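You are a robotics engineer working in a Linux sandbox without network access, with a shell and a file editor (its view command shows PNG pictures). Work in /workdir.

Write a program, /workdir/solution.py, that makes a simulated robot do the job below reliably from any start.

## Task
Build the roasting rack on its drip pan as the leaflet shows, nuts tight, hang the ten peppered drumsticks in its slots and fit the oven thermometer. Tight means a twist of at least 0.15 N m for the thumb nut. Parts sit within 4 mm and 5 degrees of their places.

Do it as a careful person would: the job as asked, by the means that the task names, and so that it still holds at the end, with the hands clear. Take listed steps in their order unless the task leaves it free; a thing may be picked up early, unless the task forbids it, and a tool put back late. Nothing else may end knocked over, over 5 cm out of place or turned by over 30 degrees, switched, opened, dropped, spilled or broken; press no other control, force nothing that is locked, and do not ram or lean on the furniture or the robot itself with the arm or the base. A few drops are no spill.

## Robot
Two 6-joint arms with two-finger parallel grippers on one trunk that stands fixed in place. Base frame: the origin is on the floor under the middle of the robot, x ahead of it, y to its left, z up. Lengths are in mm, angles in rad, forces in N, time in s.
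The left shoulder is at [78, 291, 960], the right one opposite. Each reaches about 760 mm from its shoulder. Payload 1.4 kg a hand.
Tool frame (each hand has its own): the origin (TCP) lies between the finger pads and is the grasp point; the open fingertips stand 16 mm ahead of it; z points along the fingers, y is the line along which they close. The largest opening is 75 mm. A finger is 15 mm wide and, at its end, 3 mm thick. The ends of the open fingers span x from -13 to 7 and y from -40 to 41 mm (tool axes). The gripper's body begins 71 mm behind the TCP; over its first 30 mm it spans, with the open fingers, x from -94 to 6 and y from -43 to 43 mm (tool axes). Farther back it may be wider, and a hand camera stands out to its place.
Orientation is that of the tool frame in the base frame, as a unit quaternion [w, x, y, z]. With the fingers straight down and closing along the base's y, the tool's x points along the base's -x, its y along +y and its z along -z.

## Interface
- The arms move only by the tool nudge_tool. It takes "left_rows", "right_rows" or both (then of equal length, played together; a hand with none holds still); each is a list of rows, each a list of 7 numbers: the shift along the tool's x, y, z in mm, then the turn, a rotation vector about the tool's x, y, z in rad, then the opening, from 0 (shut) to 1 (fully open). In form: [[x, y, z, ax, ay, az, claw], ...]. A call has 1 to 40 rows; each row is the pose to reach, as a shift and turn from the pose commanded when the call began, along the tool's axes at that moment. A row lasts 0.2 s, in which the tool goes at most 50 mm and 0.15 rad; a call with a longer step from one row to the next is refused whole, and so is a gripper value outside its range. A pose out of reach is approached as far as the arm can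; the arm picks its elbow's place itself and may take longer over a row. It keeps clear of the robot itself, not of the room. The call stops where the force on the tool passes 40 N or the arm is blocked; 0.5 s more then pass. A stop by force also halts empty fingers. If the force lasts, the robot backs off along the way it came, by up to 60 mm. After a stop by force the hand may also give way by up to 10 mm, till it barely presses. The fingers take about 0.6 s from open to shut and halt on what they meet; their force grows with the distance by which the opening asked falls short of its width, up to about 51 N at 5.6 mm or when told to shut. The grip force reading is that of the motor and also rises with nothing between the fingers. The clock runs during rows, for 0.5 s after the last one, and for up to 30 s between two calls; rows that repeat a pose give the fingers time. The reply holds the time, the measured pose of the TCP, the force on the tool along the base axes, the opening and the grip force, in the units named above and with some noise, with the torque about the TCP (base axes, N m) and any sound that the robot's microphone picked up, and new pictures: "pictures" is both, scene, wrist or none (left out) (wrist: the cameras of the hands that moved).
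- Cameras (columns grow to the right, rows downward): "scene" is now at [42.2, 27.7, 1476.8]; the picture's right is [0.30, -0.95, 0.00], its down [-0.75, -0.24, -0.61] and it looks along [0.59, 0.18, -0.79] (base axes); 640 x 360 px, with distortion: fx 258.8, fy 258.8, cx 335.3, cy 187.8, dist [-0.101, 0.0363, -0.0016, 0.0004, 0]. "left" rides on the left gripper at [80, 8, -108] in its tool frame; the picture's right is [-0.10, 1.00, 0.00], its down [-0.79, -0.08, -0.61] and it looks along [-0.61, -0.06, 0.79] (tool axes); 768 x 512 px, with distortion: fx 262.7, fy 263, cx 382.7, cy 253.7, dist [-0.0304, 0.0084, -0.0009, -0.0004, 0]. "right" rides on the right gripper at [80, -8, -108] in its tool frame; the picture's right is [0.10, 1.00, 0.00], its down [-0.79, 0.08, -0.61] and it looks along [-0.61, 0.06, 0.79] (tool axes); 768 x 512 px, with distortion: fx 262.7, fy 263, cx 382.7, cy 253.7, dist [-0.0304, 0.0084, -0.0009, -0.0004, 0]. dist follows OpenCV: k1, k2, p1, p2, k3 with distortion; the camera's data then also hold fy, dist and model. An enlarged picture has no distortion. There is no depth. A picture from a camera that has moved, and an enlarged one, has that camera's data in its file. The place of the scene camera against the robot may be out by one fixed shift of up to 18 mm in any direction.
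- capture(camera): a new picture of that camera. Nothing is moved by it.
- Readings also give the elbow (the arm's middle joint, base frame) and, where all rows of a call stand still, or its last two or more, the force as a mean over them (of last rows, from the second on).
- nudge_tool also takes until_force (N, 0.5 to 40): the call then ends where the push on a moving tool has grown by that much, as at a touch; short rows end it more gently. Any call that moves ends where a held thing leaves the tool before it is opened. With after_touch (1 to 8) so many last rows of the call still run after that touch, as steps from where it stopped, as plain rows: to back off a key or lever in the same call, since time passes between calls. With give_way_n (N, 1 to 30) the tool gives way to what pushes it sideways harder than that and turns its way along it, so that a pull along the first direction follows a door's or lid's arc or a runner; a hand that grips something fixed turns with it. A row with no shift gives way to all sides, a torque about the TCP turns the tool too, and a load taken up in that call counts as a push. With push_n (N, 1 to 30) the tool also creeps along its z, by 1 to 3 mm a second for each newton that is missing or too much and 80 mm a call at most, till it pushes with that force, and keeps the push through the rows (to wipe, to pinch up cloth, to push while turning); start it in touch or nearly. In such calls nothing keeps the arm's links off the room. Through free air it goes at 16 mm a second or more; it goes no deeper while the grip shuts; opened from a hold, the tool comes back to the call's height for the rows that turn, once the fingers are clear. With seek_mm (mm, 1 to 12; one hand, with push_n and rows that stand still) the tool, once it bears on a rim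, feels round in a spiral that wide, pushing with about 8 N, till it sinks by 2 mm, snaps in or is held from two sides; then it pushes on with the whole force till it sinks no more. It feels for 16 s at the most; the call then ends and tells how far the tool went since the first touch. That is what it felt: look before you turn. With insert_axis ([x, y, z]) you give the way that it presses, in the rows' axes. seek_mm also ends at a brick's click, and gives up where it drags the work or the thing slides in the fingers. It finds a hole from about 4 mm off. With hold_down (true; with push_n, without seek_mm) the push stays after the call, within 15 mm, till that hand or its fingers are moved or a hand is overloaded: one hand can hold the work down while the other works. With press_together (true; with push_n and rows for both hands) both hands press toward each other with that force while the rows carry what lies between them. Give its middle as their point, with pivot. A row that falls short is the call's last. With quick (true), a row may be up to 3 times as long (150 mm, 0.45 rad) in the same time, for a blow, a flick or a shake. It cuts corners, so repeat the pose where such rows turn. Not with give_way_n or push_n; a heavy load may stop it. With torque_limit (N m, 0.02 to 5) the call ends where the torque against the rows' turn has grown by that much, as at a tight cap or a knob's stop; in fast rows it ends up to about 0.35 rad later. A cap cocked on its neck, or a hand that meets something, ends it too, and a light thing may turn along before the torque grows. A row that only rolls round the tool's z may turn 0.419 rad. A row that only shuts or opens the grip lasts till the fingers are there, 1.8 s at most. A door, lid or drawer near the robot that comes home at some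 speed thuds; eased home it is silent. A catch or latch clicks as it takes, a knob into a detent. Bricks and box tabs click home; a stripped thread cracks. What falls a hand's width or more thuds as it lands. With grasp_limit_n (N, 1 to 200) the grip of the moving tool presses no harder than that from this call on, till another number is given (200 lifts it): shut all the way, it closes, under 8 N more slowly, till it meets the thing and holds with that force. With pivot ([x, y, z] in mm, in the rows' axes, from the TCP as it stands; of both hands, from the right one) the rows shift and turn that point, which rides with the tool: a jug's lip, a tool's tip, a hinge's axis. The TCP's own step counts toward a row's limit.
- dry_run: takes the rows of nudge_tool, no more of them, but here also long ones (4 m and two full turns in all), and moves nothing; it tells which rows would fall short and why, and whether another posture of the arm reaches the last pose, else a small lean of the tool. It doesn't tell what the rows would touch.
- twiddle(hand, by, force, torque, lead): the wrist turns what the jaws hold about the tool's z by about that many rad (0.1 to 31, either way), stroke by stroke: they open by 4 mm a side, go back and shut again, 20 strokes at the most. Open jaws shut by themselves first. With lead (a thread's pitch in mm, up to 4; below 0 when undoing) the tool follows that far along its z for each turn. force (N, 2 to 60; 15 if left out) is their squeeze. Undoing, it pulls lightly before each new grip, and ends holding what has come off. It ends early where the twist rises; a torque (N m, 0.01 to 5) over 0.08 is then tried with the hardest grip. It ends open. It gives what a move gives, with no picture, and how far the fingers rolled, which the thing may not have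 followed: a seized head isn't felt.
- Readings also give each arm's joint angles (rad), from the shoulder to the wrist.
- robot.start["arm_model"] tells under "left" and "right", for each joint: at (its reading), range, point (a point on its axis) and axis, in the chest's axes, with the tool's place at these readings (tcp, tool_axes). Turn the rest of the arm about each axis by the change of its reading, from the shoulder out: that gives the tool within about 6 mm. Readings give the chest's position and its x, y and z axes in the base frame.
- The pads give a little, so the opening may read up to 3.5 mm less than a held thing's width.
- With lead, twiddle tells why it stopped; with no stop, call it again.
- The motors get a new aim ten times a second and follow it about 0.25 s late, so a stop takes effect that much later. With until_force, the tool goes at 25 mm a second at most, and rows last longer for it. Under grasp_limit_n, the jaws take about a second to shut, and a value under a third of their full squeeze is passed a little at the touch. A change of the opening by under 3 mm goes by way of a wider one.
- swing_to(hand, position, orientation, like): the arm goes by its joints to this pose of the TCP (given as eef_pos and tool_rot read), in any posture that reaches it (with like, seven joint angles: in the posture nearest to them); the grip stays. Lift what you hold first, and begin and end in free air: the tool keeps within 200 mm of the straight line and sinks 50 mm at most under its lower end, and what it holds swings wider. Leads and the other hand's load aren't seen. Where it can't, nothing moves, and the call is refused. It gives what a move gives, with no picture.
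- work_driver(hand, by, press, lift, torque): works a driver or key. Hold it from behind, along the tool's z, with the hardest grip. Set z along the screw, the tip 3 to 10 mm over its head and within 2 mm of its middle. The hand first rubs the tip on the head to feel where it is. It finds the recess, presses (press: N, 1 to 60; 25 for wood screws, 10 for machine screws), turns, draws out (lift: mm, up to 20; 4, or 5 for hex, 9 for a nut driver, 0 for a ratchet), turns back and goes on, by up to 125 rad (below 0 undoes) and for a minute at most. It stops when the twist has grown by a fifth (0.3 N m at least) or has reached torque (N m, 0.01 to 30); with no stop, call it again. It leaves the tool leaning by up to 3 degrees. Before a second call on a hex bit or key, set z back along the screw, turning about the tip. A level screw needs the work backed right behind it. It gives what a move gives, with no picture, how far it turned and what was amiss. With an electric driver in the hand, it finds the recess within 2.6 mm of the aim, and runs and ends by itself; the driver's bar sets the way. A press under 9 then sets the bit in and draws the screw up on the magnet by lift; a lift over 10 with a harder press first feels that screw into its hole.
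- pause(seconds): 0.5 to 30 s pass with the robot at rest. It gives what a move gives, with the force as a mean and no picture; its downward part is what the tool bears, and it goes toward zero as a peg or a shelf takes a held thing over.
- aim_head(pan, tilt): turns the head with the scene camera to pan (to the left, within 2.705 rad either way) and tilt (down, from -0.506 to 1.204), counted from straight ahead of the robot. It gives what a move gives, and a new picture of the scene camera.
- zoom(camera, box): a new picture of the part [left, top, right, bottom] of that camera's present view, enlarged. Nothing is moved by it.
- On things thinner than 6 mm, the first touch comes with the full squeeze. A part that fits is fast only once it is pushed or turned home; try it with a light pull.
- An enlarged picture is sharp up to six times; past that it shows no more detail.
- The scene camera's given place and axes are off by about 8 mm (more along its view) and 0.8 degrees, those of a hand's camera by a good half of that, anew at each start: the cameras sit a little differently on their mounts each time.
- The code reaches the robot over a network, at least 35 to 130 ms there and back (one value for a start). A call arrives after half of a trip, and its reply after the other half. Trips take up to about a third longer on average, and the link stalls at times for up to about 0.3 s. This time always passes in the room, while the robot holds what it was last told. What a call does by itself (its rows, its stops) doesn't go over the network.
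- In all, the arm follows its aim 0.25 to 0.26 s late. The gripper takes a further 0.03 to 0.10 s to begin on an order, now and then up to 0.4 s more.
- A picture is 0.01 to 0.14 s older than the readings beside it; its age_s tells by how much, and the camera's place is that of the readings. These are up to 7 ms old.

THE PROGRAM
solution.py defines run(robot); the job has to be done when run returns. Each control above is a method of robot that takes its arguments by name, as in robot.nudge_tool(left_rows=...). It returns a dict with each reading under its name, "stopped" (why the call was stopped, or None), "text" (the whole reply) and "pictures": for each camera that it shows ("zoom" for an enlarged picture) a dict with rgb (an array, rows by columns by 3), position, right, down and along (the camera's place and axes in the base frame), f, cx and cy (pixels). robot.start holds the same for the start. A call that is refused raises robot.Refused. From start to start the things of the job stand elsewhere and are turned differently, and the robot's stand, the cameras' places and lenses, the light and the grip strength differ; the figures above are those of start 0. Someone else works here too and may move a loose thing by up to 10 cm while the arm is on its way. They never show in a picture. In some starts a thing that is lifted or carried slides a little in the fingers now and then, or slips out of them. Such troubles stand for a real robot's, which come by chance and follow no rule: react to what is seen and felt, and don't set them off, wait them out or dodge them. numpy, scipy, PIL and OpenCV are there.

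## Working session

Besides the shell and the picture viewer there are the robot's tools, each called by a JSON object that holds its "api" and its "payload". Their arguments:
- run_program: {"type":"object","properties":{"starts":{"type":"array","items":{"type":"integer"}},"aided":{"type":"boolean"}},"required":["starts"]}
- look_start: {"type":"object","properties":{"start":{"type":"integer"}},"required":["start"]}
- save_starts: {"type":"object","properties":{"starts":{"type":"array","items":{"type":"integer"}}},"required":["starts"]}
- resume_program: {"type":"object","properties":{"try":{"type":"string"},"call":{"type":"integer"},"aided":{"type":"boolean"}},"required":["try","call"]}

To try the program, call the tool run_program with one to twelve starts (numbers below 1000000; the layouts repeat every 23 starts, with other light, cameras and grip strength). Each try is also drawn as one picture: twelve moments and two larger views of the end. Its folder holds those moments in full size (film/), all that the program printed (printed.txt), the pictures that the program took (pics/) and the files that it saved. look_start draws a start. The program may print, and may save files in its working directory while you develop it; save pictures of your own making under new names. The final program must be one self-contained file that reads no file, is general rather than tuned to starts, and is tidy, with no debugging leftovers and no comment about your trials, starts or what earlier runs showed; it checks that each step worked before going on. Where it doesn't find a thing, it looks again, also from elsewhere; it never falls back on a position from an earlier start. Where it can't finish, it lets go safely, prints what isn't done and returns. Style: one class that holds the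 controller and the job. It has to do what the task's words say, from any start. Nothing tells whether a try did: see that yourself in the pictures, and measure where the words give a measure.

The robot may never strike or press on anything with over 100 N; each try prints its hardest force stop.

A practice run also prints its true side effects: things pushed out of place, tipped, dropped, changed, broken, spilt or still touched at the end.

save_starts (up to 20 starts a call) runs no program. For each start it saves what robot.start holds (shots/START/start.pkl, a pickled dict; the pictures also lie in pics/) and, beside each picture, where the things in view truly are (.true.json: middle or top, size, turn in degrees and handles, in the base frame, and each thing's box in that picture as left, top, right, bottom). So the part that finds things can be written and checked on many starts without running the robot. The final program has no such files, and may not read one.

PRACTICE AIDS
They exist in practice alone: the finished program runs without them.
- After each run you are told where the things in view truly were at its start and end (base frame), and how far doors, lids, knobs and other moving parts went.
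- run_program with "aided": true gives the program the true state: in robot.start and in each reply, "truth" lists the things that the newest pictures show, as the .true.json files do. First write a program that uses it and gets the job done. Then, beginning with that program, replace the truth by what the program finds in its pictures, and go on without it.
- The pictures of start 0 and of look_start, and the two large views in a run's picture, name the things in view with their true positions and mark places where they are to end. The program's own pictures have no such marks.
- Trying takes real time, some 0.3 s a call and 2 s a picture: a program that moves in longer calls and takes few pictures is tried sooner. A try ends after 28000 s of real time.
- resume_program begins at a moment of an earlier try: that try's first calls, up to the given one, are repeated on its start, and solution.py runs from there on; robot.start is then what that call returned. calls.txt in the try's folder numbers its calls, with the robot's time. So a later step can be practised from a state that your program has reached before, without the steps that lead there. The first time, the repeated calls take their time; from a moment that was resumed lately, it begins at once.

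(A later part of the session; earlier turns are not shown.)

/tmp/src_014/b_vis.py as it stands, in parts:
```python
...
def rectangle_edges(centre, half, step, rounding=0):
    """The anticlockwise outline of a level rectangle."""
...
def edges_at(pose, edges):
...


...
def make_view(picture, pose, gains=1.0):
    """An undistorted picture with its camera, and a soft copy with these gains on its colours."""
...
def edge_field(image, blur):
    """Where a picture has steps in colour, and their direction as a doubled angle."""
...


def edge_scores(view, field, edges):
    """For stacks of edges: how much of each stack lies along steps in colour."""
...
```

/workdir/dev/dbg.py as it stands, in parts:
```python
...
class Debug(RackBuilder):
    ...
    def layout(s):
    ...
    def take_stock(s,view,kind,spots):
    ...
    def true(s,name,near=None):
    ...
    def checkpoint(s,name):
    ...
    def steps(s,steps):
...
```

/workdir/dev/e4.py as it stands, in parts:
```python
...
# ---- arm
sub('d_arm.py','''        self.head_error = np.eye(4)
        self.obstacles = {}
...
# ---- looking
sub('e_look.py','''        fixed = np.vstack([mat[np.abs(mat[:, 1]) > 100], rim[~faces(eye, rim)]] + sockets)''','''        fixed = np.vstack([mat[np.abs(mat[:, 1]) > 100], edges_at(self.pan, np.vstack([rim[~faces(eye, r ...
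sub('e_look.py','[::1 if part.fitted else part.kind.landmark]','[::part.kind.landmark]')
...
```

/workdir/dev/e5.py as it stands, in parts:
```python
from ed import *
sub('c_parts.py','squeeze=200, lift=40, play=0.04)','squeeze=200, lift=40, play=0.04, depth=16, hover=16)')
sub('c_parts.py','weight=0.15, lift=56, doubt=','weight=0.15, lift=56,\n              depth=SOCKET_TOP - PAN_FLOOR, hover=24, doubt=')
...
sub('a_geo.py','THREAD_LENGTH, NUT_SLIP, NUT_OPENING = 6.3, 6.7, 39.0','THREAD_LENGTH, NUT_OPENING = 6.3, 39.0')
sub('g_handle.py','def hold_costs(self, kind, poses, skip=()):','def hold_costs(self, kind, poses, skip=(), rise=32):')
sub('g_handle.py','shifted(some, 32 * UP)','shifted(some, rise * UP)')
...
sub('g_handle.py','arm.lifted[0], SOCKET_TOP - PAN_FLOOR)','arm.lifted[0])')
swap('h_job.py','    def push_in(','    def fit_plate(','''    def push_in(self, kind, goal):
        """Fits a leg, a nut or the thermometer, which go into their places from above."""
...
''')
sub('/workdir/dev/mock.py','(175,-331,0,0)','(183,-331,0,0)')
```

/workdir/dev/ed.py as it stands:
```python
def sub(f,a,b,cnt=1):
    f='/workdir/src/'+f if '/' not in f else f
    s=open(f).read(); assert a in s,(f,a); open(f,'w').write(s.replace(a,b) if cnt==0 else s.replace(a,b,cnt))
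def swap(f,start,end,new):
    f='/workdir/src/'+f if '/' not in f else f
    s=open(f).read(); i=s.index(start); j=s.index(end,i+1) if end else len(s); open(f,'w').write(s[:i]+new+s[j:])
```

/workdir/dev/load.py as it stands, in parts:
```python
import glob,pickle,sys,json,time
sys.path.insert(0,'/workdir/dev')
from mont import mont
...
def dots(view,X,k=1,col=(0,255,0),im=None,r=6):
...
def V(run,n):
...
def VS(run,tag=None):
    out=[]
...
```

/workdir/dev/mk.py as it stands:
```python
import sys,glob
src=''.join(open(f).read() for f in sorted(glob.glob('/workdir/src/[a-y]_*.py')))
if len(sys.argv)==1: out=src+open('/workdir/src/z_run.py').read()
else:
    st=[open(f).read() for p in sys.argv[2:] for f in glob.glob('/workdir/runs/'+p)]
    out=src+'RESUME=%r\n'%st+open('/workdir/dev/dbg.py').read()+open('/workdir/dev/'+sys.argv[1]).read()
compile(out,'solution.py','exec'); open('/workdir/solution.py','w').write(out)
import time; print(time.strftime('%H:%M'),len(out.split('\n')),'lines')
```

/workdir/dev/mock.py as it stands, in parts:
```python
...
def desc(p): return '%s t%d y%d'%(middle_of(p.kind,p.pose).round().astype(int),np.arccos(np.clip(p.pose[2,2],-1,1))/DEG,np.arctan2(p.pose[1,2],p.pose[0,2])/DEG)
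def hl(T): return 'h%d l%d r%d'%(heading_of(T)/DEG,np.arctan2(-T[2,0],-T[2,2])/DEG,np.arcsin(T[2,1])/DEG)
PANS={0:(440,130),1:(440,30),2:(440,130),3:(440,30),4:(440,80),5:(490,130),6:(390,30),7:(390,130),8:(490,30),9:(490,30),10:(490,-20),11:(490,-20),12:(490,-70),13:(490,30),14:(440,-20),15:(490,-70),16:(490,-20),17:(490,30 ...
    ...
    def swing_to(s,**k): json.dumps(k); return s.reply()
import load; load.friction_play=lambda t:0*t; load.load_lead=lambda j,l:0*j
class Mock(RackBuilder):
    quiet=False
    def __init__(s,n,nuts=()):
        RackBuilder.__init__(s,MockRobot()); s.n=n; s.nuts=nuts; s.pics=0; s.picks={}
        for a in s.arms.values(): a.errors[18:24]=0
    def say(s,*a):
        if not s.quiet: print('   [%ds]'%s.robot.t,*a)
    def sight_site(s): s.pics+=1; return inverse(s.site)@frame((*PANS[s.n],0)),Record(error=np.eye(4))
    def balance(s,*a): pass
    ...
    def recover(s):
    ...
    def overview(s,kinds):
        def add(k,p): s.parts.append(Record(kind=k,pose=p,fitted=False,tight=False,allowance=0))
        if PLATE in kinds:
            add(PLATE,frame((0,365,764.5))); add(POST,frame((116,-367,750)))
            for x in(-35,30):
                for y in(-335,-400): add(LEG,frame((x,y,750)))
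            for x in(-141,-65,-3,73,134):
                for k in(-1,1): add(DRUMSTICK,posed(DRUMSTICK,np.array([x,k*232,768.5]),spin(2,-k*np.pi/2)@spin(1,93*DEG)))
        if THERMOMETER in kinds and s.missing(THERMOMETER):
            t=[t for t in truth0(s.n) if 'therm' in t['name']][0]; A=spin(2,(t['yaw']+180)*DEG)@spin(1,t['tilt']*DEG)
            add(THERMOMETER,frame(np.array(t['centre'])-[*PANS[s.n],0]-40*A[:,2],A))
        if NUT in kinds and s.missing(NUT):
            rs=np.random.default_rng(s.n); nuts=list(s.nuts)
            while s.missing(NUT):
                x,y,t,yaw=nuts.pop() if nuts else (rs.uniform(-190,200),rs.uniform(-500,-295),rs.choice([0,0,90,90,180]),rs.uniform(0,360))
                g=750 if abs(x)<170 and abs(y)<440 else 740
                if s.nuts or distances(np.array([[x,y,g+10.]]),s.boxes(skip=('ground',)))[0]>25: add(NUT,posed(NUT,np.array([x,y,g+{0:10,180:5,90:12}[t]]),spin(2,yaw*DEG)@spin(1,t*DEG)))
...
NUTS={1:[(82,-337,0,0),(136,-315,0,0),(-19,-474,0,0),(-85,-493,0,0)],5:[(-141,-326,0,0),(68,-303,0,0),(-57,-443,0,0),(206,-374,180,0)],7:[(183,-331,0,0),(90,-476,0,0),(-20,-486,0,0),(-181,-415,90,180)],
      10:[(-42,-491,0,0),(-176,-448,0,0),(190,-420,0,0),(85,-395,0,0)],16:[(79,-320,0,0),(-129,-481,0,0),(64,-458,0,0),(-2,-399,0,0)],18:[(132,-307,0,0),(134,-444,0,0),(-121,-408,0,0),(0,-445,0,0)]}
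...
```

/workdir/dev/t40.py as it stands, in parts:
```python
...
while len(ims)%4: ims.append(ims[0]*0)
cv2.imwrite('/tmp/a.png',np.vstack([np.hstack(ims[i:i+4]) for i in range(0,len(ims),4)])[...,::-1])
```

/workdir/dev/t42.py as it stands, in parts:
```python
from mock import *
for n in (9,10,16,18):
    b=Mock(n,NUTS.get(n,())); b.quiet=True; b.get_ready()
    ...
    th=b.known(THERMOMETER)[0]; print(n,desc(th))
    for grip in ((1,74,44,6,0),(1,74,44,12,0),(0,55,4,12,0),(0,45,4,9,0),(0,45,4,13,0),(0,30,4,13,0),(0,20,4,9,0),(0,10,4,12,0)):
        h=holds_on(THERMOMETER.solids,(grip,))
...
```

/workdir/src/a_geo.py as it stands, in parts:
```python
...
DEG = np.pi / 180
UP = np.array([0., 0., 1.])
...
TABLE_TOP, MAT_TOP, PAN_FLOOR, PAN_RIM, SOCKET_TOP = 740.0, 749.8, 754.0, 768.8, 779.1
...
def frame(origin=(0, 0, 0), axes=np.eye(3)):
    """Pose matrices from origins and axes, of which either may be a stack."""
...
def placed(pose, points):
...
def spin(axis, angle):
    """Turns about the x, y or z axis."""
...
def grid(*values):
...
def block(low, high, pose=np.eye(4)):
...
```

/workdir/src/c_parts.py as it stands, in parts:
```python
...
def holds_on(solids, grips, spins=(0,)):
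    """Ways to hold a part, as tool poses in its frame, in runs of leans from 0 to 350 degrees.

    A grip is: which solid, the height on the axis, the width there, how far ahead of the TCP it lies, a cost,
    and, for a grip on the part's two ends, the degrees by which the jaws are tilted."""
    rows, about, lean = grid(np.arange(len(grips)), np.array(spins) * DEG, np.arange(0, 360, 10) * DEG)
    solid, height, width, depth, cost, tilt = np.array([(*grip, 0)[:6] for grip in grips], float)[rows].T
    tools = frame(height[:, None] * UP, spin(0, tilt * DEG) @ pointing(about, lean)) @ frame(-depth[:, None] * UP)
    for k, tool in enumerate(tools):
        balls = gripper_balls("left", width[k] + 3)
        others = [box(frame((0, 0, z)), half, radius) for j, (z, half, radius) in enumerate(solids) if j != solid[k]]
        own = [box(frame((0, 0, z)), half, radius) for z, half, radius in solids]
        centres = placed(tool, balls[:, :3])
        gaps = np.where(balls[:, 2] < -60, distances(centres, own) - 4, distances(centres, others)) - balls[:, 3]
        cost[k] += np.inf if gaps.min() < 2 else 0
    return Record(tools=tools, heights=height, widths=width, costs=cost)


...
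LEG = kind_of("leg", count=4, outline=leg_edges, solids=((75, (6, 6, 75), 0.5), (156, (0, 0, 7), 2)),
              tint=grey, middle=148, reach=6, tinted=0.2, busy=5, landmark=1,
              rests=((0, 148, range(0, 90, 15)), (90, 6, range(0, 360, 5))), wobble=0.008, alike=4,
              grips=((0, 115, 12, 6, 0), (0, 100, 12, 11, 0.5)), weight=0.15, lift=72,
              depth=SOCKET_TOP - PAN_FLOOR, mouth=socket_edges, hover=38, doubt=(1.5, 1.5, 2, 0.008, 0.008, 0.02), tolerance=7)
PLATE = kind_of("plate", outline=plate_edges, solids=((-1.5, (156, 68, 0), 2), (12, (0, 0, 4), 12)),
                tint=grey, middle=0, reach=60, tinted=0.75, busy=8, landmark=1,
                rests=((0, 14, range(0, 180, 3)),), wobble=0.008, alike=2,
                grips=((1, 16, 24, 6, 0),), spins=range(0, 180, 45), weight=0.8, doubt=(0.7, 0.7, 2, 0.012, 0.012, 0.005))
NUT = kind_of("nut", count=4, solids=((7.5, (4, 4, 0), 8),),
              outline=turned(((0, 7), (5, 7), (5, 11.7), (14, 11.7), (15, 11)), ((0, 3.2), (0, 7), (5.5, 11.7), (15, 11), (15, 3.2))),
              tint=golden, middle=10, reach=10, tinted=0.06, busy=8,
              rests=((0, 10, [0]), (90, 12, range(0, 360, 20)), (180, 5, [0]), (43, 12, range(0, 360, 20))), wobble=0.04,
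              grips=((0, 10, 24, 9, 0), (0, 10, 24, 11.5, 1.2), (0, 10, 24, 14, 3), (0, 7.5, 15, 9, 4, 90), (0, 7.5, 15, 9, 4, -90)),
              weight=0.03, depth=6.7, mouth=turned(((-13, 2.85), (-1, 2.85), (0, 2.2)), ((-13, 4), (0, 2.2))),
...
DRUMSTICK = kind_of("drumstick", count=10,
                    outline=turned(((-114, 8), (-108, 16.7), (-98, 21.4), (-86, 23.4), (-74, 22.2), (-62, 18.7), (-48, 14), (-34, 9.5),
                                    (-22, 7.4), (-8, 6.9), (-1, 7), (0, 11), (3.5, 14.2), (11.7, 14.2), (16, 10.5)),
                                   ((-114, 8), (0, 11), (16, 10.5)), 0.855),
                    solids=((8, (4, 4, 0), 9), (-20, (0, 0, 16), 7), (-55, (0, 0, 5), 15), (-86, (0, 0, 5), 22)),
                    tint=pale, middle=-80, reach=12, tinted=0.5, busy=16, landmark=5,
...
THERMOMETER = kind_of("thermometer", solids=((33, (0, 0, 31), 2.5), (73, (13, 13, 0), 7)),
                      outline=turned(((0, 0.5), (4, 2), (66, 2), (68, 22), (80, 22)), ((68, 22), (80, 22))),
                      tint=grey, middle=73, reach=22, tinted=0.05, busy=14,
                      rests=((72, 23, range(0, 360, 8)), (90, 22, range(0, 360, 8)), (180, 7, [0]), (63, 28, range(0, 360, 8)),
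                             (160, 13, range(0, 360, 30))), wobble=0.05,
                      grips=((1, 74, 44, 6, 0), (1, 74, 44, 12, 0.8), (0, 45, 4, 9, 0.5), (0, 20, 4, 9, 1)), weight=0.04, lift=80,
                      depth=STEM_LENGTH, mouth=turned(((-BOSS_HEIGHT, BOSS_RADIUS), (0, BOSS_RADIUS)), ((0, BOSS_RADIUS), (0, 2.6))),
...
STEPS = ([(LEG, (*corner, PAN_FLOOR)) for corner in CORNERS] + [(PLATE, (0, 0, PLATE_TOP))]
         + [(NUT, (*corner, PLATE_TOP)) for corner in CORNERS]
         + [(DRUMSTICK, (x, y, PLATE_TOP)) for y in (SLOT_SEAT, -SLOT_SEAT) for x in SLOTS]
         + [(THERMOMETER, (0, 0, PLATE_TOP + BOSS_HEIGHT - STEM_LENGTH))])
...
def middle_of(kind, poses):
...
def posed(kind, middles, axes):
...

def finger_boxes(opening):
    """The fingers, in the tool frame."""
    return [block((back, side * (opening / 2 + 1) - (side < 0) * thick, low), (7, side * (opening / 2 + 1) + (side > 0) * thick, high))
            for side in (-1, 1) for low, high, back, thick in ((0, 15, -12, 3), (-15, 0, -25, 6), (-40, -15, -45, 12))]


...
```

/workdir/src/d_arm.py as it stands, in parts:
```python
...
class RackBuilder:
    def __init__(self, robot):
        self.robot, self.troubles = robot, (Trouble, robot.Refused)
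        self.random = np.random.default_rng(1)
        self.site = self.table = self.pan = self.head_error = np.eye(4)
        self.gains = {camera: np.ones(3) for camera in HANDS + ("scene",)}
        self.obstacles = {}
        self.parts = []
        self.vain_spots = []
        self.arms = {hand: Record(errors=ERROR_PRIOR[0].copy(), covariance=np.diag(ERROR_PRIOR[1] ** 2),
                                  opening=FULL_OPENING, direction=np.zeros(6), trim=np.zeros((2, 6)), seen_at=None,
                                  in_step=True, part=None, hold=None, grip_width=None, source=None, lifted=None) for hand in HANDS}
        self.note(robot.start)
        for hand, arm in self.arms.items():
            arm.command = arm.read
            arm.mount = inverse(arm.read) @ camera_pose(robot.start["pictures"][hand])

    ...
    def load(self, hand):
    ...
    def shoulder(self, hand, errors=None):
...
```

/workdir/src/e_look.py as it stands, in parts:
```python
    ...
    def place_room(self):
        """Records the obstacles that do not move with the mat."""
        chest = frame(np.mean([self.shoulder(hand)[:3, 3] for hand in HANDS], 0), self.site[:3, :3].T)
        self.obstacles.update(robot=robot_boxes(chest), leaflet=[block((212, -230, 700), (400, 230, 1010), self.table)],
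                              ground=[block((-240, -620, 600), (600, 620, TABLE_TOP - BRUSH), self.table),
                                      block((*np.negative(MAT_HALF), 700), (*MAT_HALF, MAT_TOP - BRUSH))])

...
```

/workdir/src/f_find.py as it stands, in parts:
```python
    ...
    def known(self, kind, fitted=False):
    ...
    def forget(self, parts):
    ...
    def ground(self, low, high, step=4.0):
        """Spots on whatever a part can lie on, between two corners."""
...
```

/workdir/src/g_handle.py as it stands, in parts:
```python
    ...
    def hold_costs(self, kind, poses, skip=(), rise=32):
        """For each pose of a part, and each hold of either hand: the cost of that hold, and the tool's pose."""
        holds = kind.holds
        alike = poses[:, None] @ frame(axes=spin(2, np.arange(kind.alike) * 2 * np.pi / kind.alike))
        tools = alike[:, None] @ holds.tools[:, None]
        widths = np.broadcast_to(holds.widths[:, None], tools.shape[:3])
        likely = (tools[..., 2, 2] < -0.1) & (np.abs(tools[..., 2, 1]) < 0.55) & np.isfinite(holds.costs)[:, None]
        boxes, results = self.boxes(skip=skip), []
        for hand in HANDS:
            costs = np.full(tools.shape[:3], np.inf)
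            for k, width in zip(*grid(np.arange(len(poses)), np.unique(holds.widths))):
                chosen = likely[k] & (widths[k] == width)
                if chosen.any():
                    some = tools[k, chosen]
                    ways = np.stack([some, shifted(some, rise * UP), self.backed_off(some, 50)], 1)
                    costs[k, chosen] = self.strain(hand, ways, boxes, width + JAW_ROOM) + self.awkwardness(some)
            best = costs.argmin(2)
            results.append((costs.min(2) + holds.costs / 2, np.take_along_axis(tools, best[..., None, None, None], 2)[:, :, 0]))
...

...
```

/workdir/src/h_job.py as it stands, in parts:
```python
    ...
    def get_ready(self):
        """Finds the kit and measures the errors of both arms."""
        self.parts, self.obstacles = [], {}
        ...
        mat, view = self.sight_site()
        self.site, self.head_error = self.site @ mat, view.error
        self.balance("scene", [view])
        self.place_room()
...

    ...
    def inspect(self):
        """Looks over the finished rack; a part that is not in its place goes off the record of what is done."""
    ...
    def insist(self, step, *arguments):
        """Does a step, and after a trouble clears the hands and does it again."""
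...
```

```bash
cd /workdir/dev; cat > /tmp/e.py <<'EOF'
import sys; sys.path.insert(0,'/workdir/dev')
from ed import *
sub('c_parts.py','''def finger_boxes(''','''def find_leaflet(view):
    """The pose of the leaflet, a grey card that leans back on the yellow wood behind the mat."""
    x, y, yaw = grid(np.arange(195, 300, 4), np.arange(-120, 121, 4), np.arange(-16, 17, 1.5) * DEG)
    poses = frame(np.c_[x, y, np.full(len(x), TABLE_TOP + 2)], spin(2, yaw) @ spin(1, -60 * DEG))
    field = edge_field(np.log(view.soft + 10) @ np.float32([[150], [0], [-150]]), 1.5)
    return poses[np.argmax(edge_scores(view, field, edges_at(poses, rectangle_edges((148, 0, 0), (148, 210), 30))))]


def finger_boxes(''')
sub('e_look.py','leaflet=[block((212, -230, 700), (400, 230, 1010), self.table)]','leaflet=[block((-8, -216, -160), (305, 216, 8), self.table @ self.leaflet)]')
sub('d_arm.py','self.site = self.table = self.pan = self.head_error','self.site = self.table = self.leaflet = self.pan = self.head_error')
sub('h_job.py','self.site, self.head_error = self.site @ mat, view.error\n','self.site, self.head_error, self.leaflet = self.site @ mat, view.error, find_leaflet(view)\n')
sub('c_parts.py','grips=((1, 74, 44, 6, 0), (1, 74, 44, 12, 0.8), (0, 45, 4, 9, 0.5), (0, 20, 4, 9, 1)), weight=0.04, lift=80,',
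 'grips=((1, 74, 44, 6, 0), (1, 74, 44, 12, 0.8), (0, 55, 4, 12, 2), (0, 45, 4, 9, 0.5), (0, 25, 4, 9, 1),\n                             (0, 10, 4, 11, 3)), weight=0.04, lift=80,')
sub('g_handle.py','(np.abs(tools[..., 2, 1]) < 0.55)','(np.abs(tools[..., 2, 1]) < 0.72)')
sub('/workdir/dev/mock.py',"import load;","import load; load.find_leaflet=lambda v:frame((225,-30,742),spin(1,-60*DEG));")
EOF
python /tmp/e.py; python - <<'EOF'
from load import *
ims=[]
for r in sorted(glob.glob('/workdir/runs/014_*')):
    r=r.split('/')[-1]; v=V(r,7)
    # the wide view before the zoom is not kept, so shrink this one to its scale
    k=258.8/v.focal; w=make_view(dict(rgb=cv2.resize(v.image,None,fx=k,fy=k,interpolation=cv2.INTER_AREA),f=258.8,cx=(v.centre[0]+.5)*k-.5,cy=(v.centre[1]+.5)*k-.5),v.pose)
    t=time.time(); p=find_leaflet(w); print(r,p[:2,3],'%.1f'%(np.arctan2(p[1,0],p[0,0])/DEG),'%.1fs'%(time.time()-t))
    ims.append(dots(v,edges_at(p,rectangle_edges((148,0,0),(148,210),10)),r=9)[:200,100:540])
cv2.imwrite('/tmp/a.png',np.vstack([np.hstack(ims[i:i+4]) for i in (0,4,8)])[...,::-1])
EOF
```

```text
014_start23 [231. -28.] 8.0 1.0s
014_start24 [275.  -4.] -2.5 0.7s
014_start26 [231. -52.] -1.0 0.6s
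014_start28 [235.   0.] -4.0 0.7s
014_start29 [247. -60.] 3.5 0.6s
014_start30 [231. -28.] -2.5 0.5s
014_start32 [267. -64.] 11.0 0.6s
014_start34 [267.   0.] -16.0 0.6s
014_start35 [223. -68.] -1.0 0.6s
014_start37 [275. -36.] -1.0 0.6s
014_start39 [243. -32.] 8.0 0.6s
014_start41 [207.   4.] 2.0 0.6s
```

View /tmp/a.png

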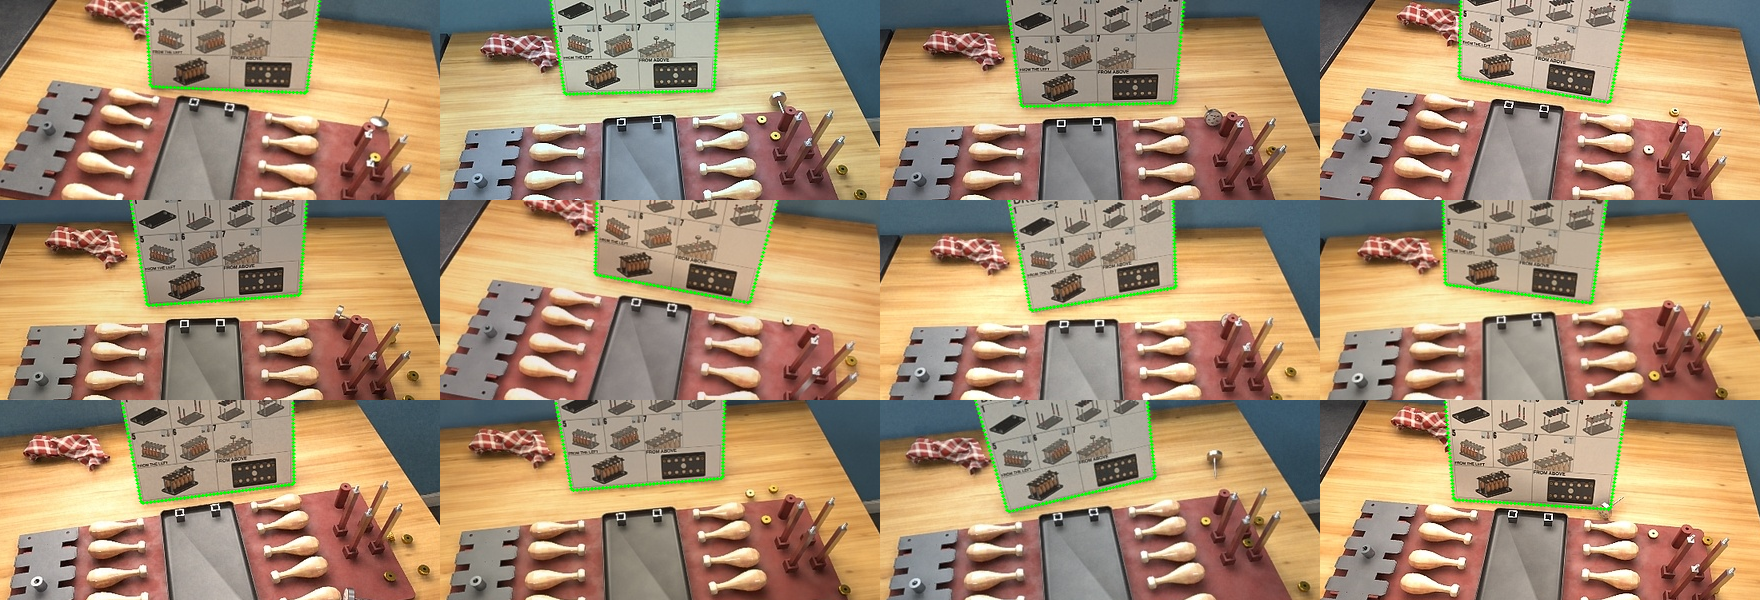

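```bash
cd /workdir/dev; cat > /tmp/e.py <<'EOF'
import sys; sys.path.insert(0,'/workdir/dev')
from ed import *
sub('c_parts.py','np.arange(-16, 17, 1.5) * DEG','np.arange(-21, 22, 1.5) * DEG')
sub('/workdir/dev/mock.py',"load.find_leaflet=lambda v:frame((225,-30,742),spin(1,-60*DEG));","")
sub('/workdir/dev/mock.py',"class Mock(RackBuilder):","""THERM={0:(185.3,-417.4,753,162,179),1:(201.5,-374.4,761.8,89,4),2:(174.6,-346.4,767.9,65,-140),3:(145.2,-340.8,777.7,64,179),7:(-82.3,-356.9,772.8,73,0),11:(-195.3,-416.7,762,93,-156),12:(-151.3,-283.5,771.7,91,69),14:(-144,-364,777.7,64,-8),16:(302.4,-422.6,762,87,-17),18:(191.9,-188.4,761.9,92,137)}
LEAF={0:(231,-28,8),1:(275,-4,-2.5),3:(231,-52,-1),5:(235,0,-4),6:(247,-60,3.5),7:(231,-28,-2.5),9:(267,-64,11),11:(267,0,-16),12:(223,-68,-1),14:(275,-36,-1),16:(243,-32,8),18:(207,4,2)}
def leaf(v): x,y,a=LEAF.get(v.n,(225,-30,0)); return frame((x,y,742),spin(2,a*DEG)@spin(1,-60*DEG))
load.find_leaflet=leaf
class Mock(RackBuilder):""")
sub('/workdir/dev/mock.py',"Record(error=np.eye(4))","Record(error=np.eye(4),n=s.n)")
sub('/workdir/dev/mock.py',"            add(THERMOMETER,frame(np.array(t['centre'])-[*PANS[s.n],0]-40*A[:,2],A))","""            q=THERM.get(s.n)
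            add(THERMOMETER,posed(THERMOMETER,np.array(q[:3]),spin(2,q[4]*DEG)@spin(1,q[3]*DEG)) if q else frame(np.array(t['centre'])-[*PANS[s.n],0]-40*A[:,2],A))""")
EOF
python /tmp/e.py; cat > t41.py <<'EOF'
from mock import *
for n in range(20):
    b=Mock(n,NUTS.get(n,())); b.quiet=True; b.get_ready()
    b.forget(b.known(LEG)+b.known(DRUMSTICK)+b.known(PLATE))
    for k,pl in STEPS[:-1]:
        b.parts.append(Record(kind=k,pose=frame(pl),fitted=True,tight=True,allowance=0))
    th=b.known(THERMOMETER)[0]
    c,t=b.hold_costs(THERMOMETER,th.pose[None],(th,))
    r=np.linalg.norm(middle_of(THERMOMETER,th.pose)[:2]-b.shoulder('right')[:2,3])
    print(n,PANS[n],desc(th),'reach %.0f'%r,'holds',np.isfinite(c).sum(),'min %.1f'%c.min(),hl(t[0,c.argmin()]),THERMOMETER.holds.heights[c.argmin()%len(THERMOMETER.holds.heights)],end=' ')
    if n not in THERM and th.pose[2,2]>-0.99:
        c0=placed(th.pose,[(0,0,40)])[0]; out=[]
        for a in range(0,360,30):
            A=spin(2,a*DEG)@spin(1,np.arccos(th.pose[2,2])); th.pose=frame(c0-40*A[:,2],A); out.append('%d:%.0f'%(a,b.hold_costs(THERMOMETER,th.pose[None],(th,))[0].min()))
        print(*out,end='')
    print()
EOF
export OMP_NUM_THREADS=1; python t41.py
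```

```text
0 (440, 130) [ 185 -417  753] t162 y179 reach 565 holds 22 min 1.1 h0 l31 r0 45.0 
1 (440, 30) [ 202 -374  762] t89 y4 reach 583 holds 11 min 1.0 h4 l31 r0 74.0 
2 (440, 130) [ 175 -346  768] t65 y-140 reach 561 holds 10 min 1.0 h40 l24 r0 74.0 
3 (440, 30) [ 145 -341  778] t64 y179 reach 525 holds 9 min 1.3 h0 l23 r0 25.0 
4 (440, 80) [  69 -309  772] t90 y129 reach 455 holds 14 min 1.4 h-51 l30 r0 45.0 0:1 30:2 60:1 90:1 120:1 150:1 180:1 210:2 240:2 270:1 300:1 330:2
5 (490, 130) [-201 -574  747] t180 y-19 reach 271 holds 71 min 1.0 h-34 l0 r0 45.0 
6 (390, 30) [ 180 -393  772] t90 y-30 reach 513 holds 16 min 0.9 h-30 l20 r0 74.0 0:1 30:1 60:1 90:2 120:2 150:1 180:1 210:1 240:2 270:1 300:1 330:1
7 (390, 130) [ -82 -357  773] t73 y0 reach 258 holds 24 min 0.8 h0 l-2 r0 74.0 
8 (490, 30) [ 179 -487  747] t180 y158 reach 629 holds 14 min 2.1 h-6 l39 r0 45.0 
9 (490, 30) [ 158 -374  772] t65 y108 reach 589 holds 1 min 3.9 h-94 l-23 r39 55.0 0:2 30:2 60:4 90:3 120:4 150:1 180:inf 210:3 240:2 270:3 300:2 330:2
10 (490, -20) [ 291 -450  747] t180 y-26 reach 741 holds 1 min 18.2 h4 l70 r0 10.0 
11 (490, -20) [-195 -417  762] t93 y-156 reach 272 holds 72 min 1.0 h24 l-6 r0 74.0 
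12 (490, -70) [-151 -284  772] t91 y69 reach 284 holds 87 min 1.1 h69 l0 r0 74.0 
13 (490, 30) [   6 -535  747] t180 y57 reach 482 holds 59 min 1.0 h-18 l20 r0 45.0 
14 (440, -20) [-144 -364  778] t64 y-7 reach 251 holds 43 min 0.8 h-8 l-4 r0 74.0 
15 (490, -70) [  94 -280  772] t90 y66 reach 527 holds 64 min 1.3 h66 l29 r0 74.0 0:1 30:1 60:1 90:1 120:1 150:1 180:1 210:1 240:2 270:2 300:1 330:1
16 (490, -20) [ 302 -423  762] t87 y-17 reach 746 holds 0 min inf h-17 l-86 r0 74.0 
17 (490, 30) [ 202 -365  753] t160 y-35 reach 633 holds 28 min 2.0 h23 l30 r-17 45.0 0:2 30:2 60:2 90:2 120:2 150:2 180:2 210:2 240:2 270:2 300:2 330:2
18 (390, 80) [ 192 -188  762] t92 y137 reach 556 holds 9 min 3.7 h-41 l12 r29 10.0 
19 (490, -20) [ 150 -340  772] t65 y-173 reach 583 holds 3 min 2.4 h13 l24 r-13 74.0 0:2 30:2 60:3 90:3 120:2 150:3 180:3 210:2 240:4 270:4 300:3 330:2
```

```bash
cd /workdir/dev; sed -i 's/for n in (9,10,16,18):/for n in (16,):/; s/(0,10,4,12,0))/(0,10,4,11,0),(0,5,4,13,0))/' t42.py; export OMP_NUM_THREADS=1; python t42.py; cat ../runs/014_start39/log.txt | grep -i "therm" | head -3; grep -h -A6 "^Start\|thermometer" ../runs/014_start39/*.txt | head -0; ls ../runs/014_start39
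```

```text
16 [ 302 -423  762] t87 y-17
   (1, 74, 44, 6, 0) 18 [('h-14 l73 r37', 'm0.04', 'c-10.6/4.7'), ('h-15 l73 r29', 'm0.08', 'c-11.2/3.8')]
   (1, 74, 44, 12, 0) 29 [('h-13 l74 r52', 'm0.05', 'c-8.6/6.5'), ('h-14 l74 r44', 'm0.13', 'c-9.5/6.2')]
   (0, 55, 4, 12, 0) 60 [('h-17 l63 r-14', 'm0.03', 'c-5.5/-1.3'), ('h-17 l63 r-7', 'm0.12', 'c-5.9/-1.3')]
   (0, 45, 4, 9, 0) 66 [('h-18 l63 r-22', 'm0.12', 'c-5.6/-3.0'), ('h-17 l63 r-14', 'm0.20', 'c-6.0/-2.9')]
   (0, 45, 4, 13, 0) 68 [('h-18 l63 r-29', 'm0.10', 'c-4.6/-4.3'), ('h-18 l63 r-22', 'm0.20', 'c-5.1/-4.2')]
   (0, 30, 4, 13, 0) 87 [('h-11 l55 r59', 'm0.09', 'c-4.0/-4.0'), ('h-13 l54 r52', 'm0.17', 'c-4.1/-4.1')]
   (0, 20, 4, 9, 0) 90 [('h-11 l55 r59', 'm0.23', 'c-4.1/-4.1'), ('h-13 l54 r52', 'm0.29', 'c-4.2/-4.2')]
   (0, 10, 4, 11, 0) 96 [('h-14 l53 r37', 'm0.49', 'c-1.6/-1.6'), ('h-15 l53 r29', 'm0.49', 'c-1.8/-1.8')]
   (0, 5, 4, 13, 0) 103 [('h-14 l44 r44', 'm0.04', 'c3.4/3.4'), ('h-14 l43 r37', 'm0.06', 'c2.5/2.5')]
[16 14s] stock thermometer [ 302.4 -422.6  762. ] t87 y-17
calls.txt
film
film.png
log.txt
pics
printed.txt
solution.py
v
```

```bash
cd /workdir/dev; sed -i 's/for n in (16,):/for n in (16,10):/; s/for grip in (.*/for grip in ((0,10,4,11,0,20),(0,10,4,11,0,-20),(0,7,4,12,0,0),(0,7,4,12,0,15),(0,7,4,12,0,-15)):/' t42.py; export OMP_NUM_THREADS=1; python t42.py
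```

```text
16 [ 302 -423  762] t87 y-17
   (0, 10, 4, 11, 0, 20) 120 [('h-36 l50 r8', 'm0.24', 'c3.1/4.9'), ('h-36 l47 r15', 'm0.29', 'c2.7/2.7')]
   (0, 10, 4, 11, 0, -20) 129 [('h2 l50 r-8', 'm0.34', 'c3.8/4.6'), ('h2 l47 r-15', 'm0.29', 'c2.3/2.3')]
   (0, 7, 4, 12, 0, 0) 98 [('h-15 l53 r29', 'm0.53', 'c-0.7/-0.7'), ('h-14 l53 r37', 'm0.53', 'c-1.3/-0.6')]
   (0, 7, 4, 12, 0, 15) 122 [('h-31 l52 r0', 'm0.33', 'c1.4/2.8'), ('h-31 l50 r8', 'm0.38', 'c1.2/1.2')]
   (0, 7, 4, 12, 0, -15) 126 [('h-2 l52 r0', 'm0.46', 'c1.5/3.1'), ('h-2 l50 r-8', 'm0.42', 'c0.6/0.6')]
10 [ 291 -450  747] t180 y-26
   (0, 10, 4, 11, 0, 20) 14 [('h4 l70 r-20', 'm0.34', 'c7.8/8.6'), ('h18 l70 r-20', 'm0.14', 'c7.8/8.6')]
   (0, 10, 4, 11, 0, -20) 15 [('h-48 l70 r20', 'm0.05', 'c6.1/8.6'), ('h-41 l70 r20', 'm0.24', 'c3.9/8.6')]
   (0, 7, 4, 12, 0, 0) 14 [('h4 l70 r0', 'm0.14', 'c7.3/8.6'), ('h-3 l70 r0', 'm0.26', 'c4.6/8.6')]
   (0, 7, 4, 12, 0, 15) 14 [('h11 l70 r-15', 'm0.23', 'c8.4/8.6'), ('h4 l70 r-15', 'm0.31', 'c8.4/8.6')]
   (0, 7, 4, 12, 0, -15) 14 [('h-41 l70 r15', 'm0.17', 'c4.4/8.6'), ('h-26 l70 r14', 'm0.34', 'c4.0/4.3')]
```

```bash
cd /workdir/dev; cat > /tmp/e.py <<'EOF'
import sys; sys.path.insert(0,'/workdir/dev')
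from ed import *
sub('c_parts.py','(0, 10, 4, 11, 3)), weight=0.04, lift=80,','(0, 8, 4, 11, 3), (0, 8, 4, 11, 6, 20), (0, 8, 4, 11, 6, -20)),\n                      weight=0.04, lift=80,')
sub('c_parts.py','and, for a grip on the part\'s two ends, the degrees by which the jaws are tilted."""','and the degrees by which the jaws are tilted toward the part\'s axis, if they are."""')
EOF
python /tmp/e.py; cat > t43.py <<'EOF'
from mock import *
out={}
for r in sorted(glob.glob('/workdir/runs/014_*'))+['011_start2','011_start4','011_start10','011_start13']:
    r=r.split('/')[-1]; n=int(r.split('start')[1])%23
    L=[x for x in VS(r) if x[1]=='scene' and x[3]>700 and x[0]<40]
    if not L: continue
    v=V(r,L[0][0]); b=Mock(n); b.quiet=True; b.get_ready(); b.forget(b.known(THERMOMETER))
    sp=b.ground((-235,-615),(350,-150))
    for k in (NUT,THERMOMETER): RackBuilder.take_stock(b,v,k,sp)
    print(n,[desc(p) for p in b.known(NUT)],[desc(p) for p in b.known(THERMOMETER)],flush=True)
    out[n]=[p.pose for p in b.known(NUT)]
pickle.dump(out,open('nuts.pkl','wb'))
EOF
export OMP_NUM_THREADS=1; python t43.py
```

```text
0 ['[-152 -324  760] t0 y163', '[ -29 -501  750] t1 y-159', '[  74 -399  762] t41 y144'] ['[ 185 -417  753] t161 y178']
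1 ['[ 136 -316  760] t0 y172', '[  82 -338  760] t1 y136', '[ -86 -493  750] t0 y-106', '[ -18 -475  750] t0 y-170'] ['[ 202 -375  762] t89 y3']
3 ['[-195 -353  750] t0 y159', '[  53 -471  752] t42 y151', '[-193 -293  752] t41 y56'] ['[ 145 -342  778] t64 y-179']
5 ['[  68 -303  760] t0 y140', '[-142 -326  760] t0 y163', '[ -62 -439  760] t1 y120', '[ 202 -373  750] t0 y-31'] ['[-201 -575  747] t179 y-100']
6 ['[  -4 -497  750] t0 y-159', '[ -66 -467  750] t0 y159', '[ -77 -410  760] t1 y134'] ['[ 175 -354  762] t90 y59']
7 ['[ 174 -332  750] t1 y-162', '[ -20 -486  750] t0 y167', '[  90 -477  750] t1 y166'] ['[ -88 -356  772] t89 y-4']
9 ['[-116 -296  760] t0 y120', '[   1 -498  750] t0 y-174', '[ -74 -436  760] t1 y117', '[-151 -481  745] t178 y133'] []
11 ['[ -47 -300  762] t42 y139', '[-184 -309  750] t0 y139', '[-106 -435  760] t1 y142'] ['[-195 -417  762] t93 y-156']
12 ['[-108 -487  750] t0 y-4', '[ -20 -491  750] t0 y0', '[-115 -396  760] t1 y138'] ['[-153 -282  772] t90 y68']
14 ['[ 100 -317  760] t0 y147', '[ 198 -304  750] t0 y12', '[ 206 -371  750] t0 y44', '[-106 -441  750] t0 y95'] ['[-144 -364  778] t63 y-8']
16 ['[  79 -320  760] t1 y153', '[-128 -481  750] t0 y-9', '[  66 -460  750] t1 y156', '[  -2 -400  760] t1 y122'] ['[ 303 -423  762] t87 y-17']
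18 ['[ 132 -308  760] t0 y149', '[ 127 -441  760] t1 y117', '[-121 -409  760] t0 y113'] ['[ 192 -188  762] t92 y136']
2 ['[ -34 -437  760] t1 y118', '[  40 -496  750] t0 y144', '[-169 -464  750] t0 y87'] ['[ 175 -346  768] t65 y-140']
4 ['[ 196 -353  750] t0 y-159', '[ 143 -422  762] t43 y129', '[ -33 -468  750] t0 y140'] ['[ 176 -253  762] t85 y-100']
10 ['[ -41 -491  750] t0 y-95', '[-176 -451  750] t0 y-112'] ['[ 293 -450  747] t179 y55']
13 ['[ 104 -312  760] t0 y174', '[ -66 -382  760] t1 y139', '[-156 -458  750] t1 y135'] ['[   6 -536  747] t179 y104']
```

```bash
cd /workdir/dev; python - <<'EOF'
from ed import *
sub('/workdir/dev/mock.py',"            rs=np.random.default_rng(s.n); nuts=list(s.nuts)\n","            rs=np.random.default_rng(s.n); nuts=list(s.nuts)\n            for p in pickle.load(open('/workdir/dev/nuts.pkl','rb')).get(s.n,[]) if not nuts else (): add(NUT,p)\n")
sub('/workdir/dev/mock.py',"THERM={","THERM={4:(176,-253,762,85,-100),6:(175,-354,762,90,59),")
EOF
cat > x9.py <<'EOF'
def phase(s,steps,cap,name):
    s.cap=cap
    try: s.steps(steps); s.checkpoint(name); return True
    except TimeUp: s.say('PHASE TIME UP',name)
    except s.troubles as e: s.say('PHASE FAILED',name,e)
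    s.cap=s.t+100; RackBuilder.recover(s)
def experiment(s):
    global CRANK_RADIUS,CRANK_PUSH
    n=s.layout(); s.say('layout',n); s.cap=750
    CRANK_RADIUS,CRANK_PUSH={1:(8.5,6),9:(8.5,12),10:(8.5,6),4:(8.5,12),17:(6,12),12:(7.5,4)}.get(n,(7.5,8)); s.say('crank',CRANK_RADIUS,CRANK_PUSH)
    s.insist(s.get_ready); s.say('leaflet',s.leaflet[:2,3]); s.steps(STEPS[:5]); s.checkpoint('plate')
    phase(s,[STEPS[k] for k in ((5,8,6,7) if n%2 else (8,5,7,6))],min(s.t+600,1050),'nuts')
    phase(s,STEPS[9:19],s.t+420,'hung'); s.say(s.true('drum'))
    phase(s,STEPS[19:],s.t+200,'all'); s.cap=s.t+60; s.inspect(); s.say(s.true('drum'),s.true('therm'))
EOF
export OMP_NUM_THREADS=1; (python mock.py 16 > /tmp/m1.txt 2>&1 &) ; python mock.py 10 > /tmp/m2.txt 2>&1; sleep 5; grep -h "therm\|RECOV\|Stopp\|sim\|Error" /tmp/m1.txt /tmp/m2.txt; python mk.py x9.py
```

```text
   [970s] pick right thermometer [ 302 -423  762] t87 y-17 at 8.0 h-36 l47 r15 -> [ -33. -246.  772.] t90 h2 l31 r41
   [995s] pick right thermometer [  30 -210  772] t90 y29 at 74.0 h29 l10 r0 -> [   5. -460.  740.] t72 h-120 l28 r0
   [1019s] pick right thermometer [ -30 -520  763] t72 y-120 at 74.0 h-120 l-31 r0 -> [  0.   0. 866.] t0 h29 l40 r0
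The rack is built, with its nuts tight, the drumsticks hung and the thermometer fitted.
   sim 1059s calls 427 pics 215 cpu 55s {'leg': 5, 'plate': 1, 'nut': 4, 'drumstick': 10, 'thermometer': 3}
   [971s] pick right thermometer [ 291 -450  747] t180 y-26 at 8.0 h4 l70 r0 -> [ -84. -303.  772.] t90 h-60 l-19 r0
   [997s] pick right thermometer [-120 -240  772] t90 y119 at 74.0 h-60 l40 r0 -> [  0.   0. 866.] t0 h-90 l-50 r0
The rack is built, with its nuts tight, the drumsticks hung and the thermometer fitted.
   sim 1035s calls 417 pics 212 cpu 53s {'leg': 5, 'plate': 1, 'nut': 4, 'drumstick': 10, 'thermometer': 2}
02:03 2187 lines
```

```bash
cd /workdir/dev; export OMP_NUM_THREADS=1; nohup python mock.py 0 1 2 3 4 5 6 7 8 9 11 12 13 14 15 17 18 19 > /tmp/m_all.txt 2>&1 &
sleep 1
```

```text
(no output)
```

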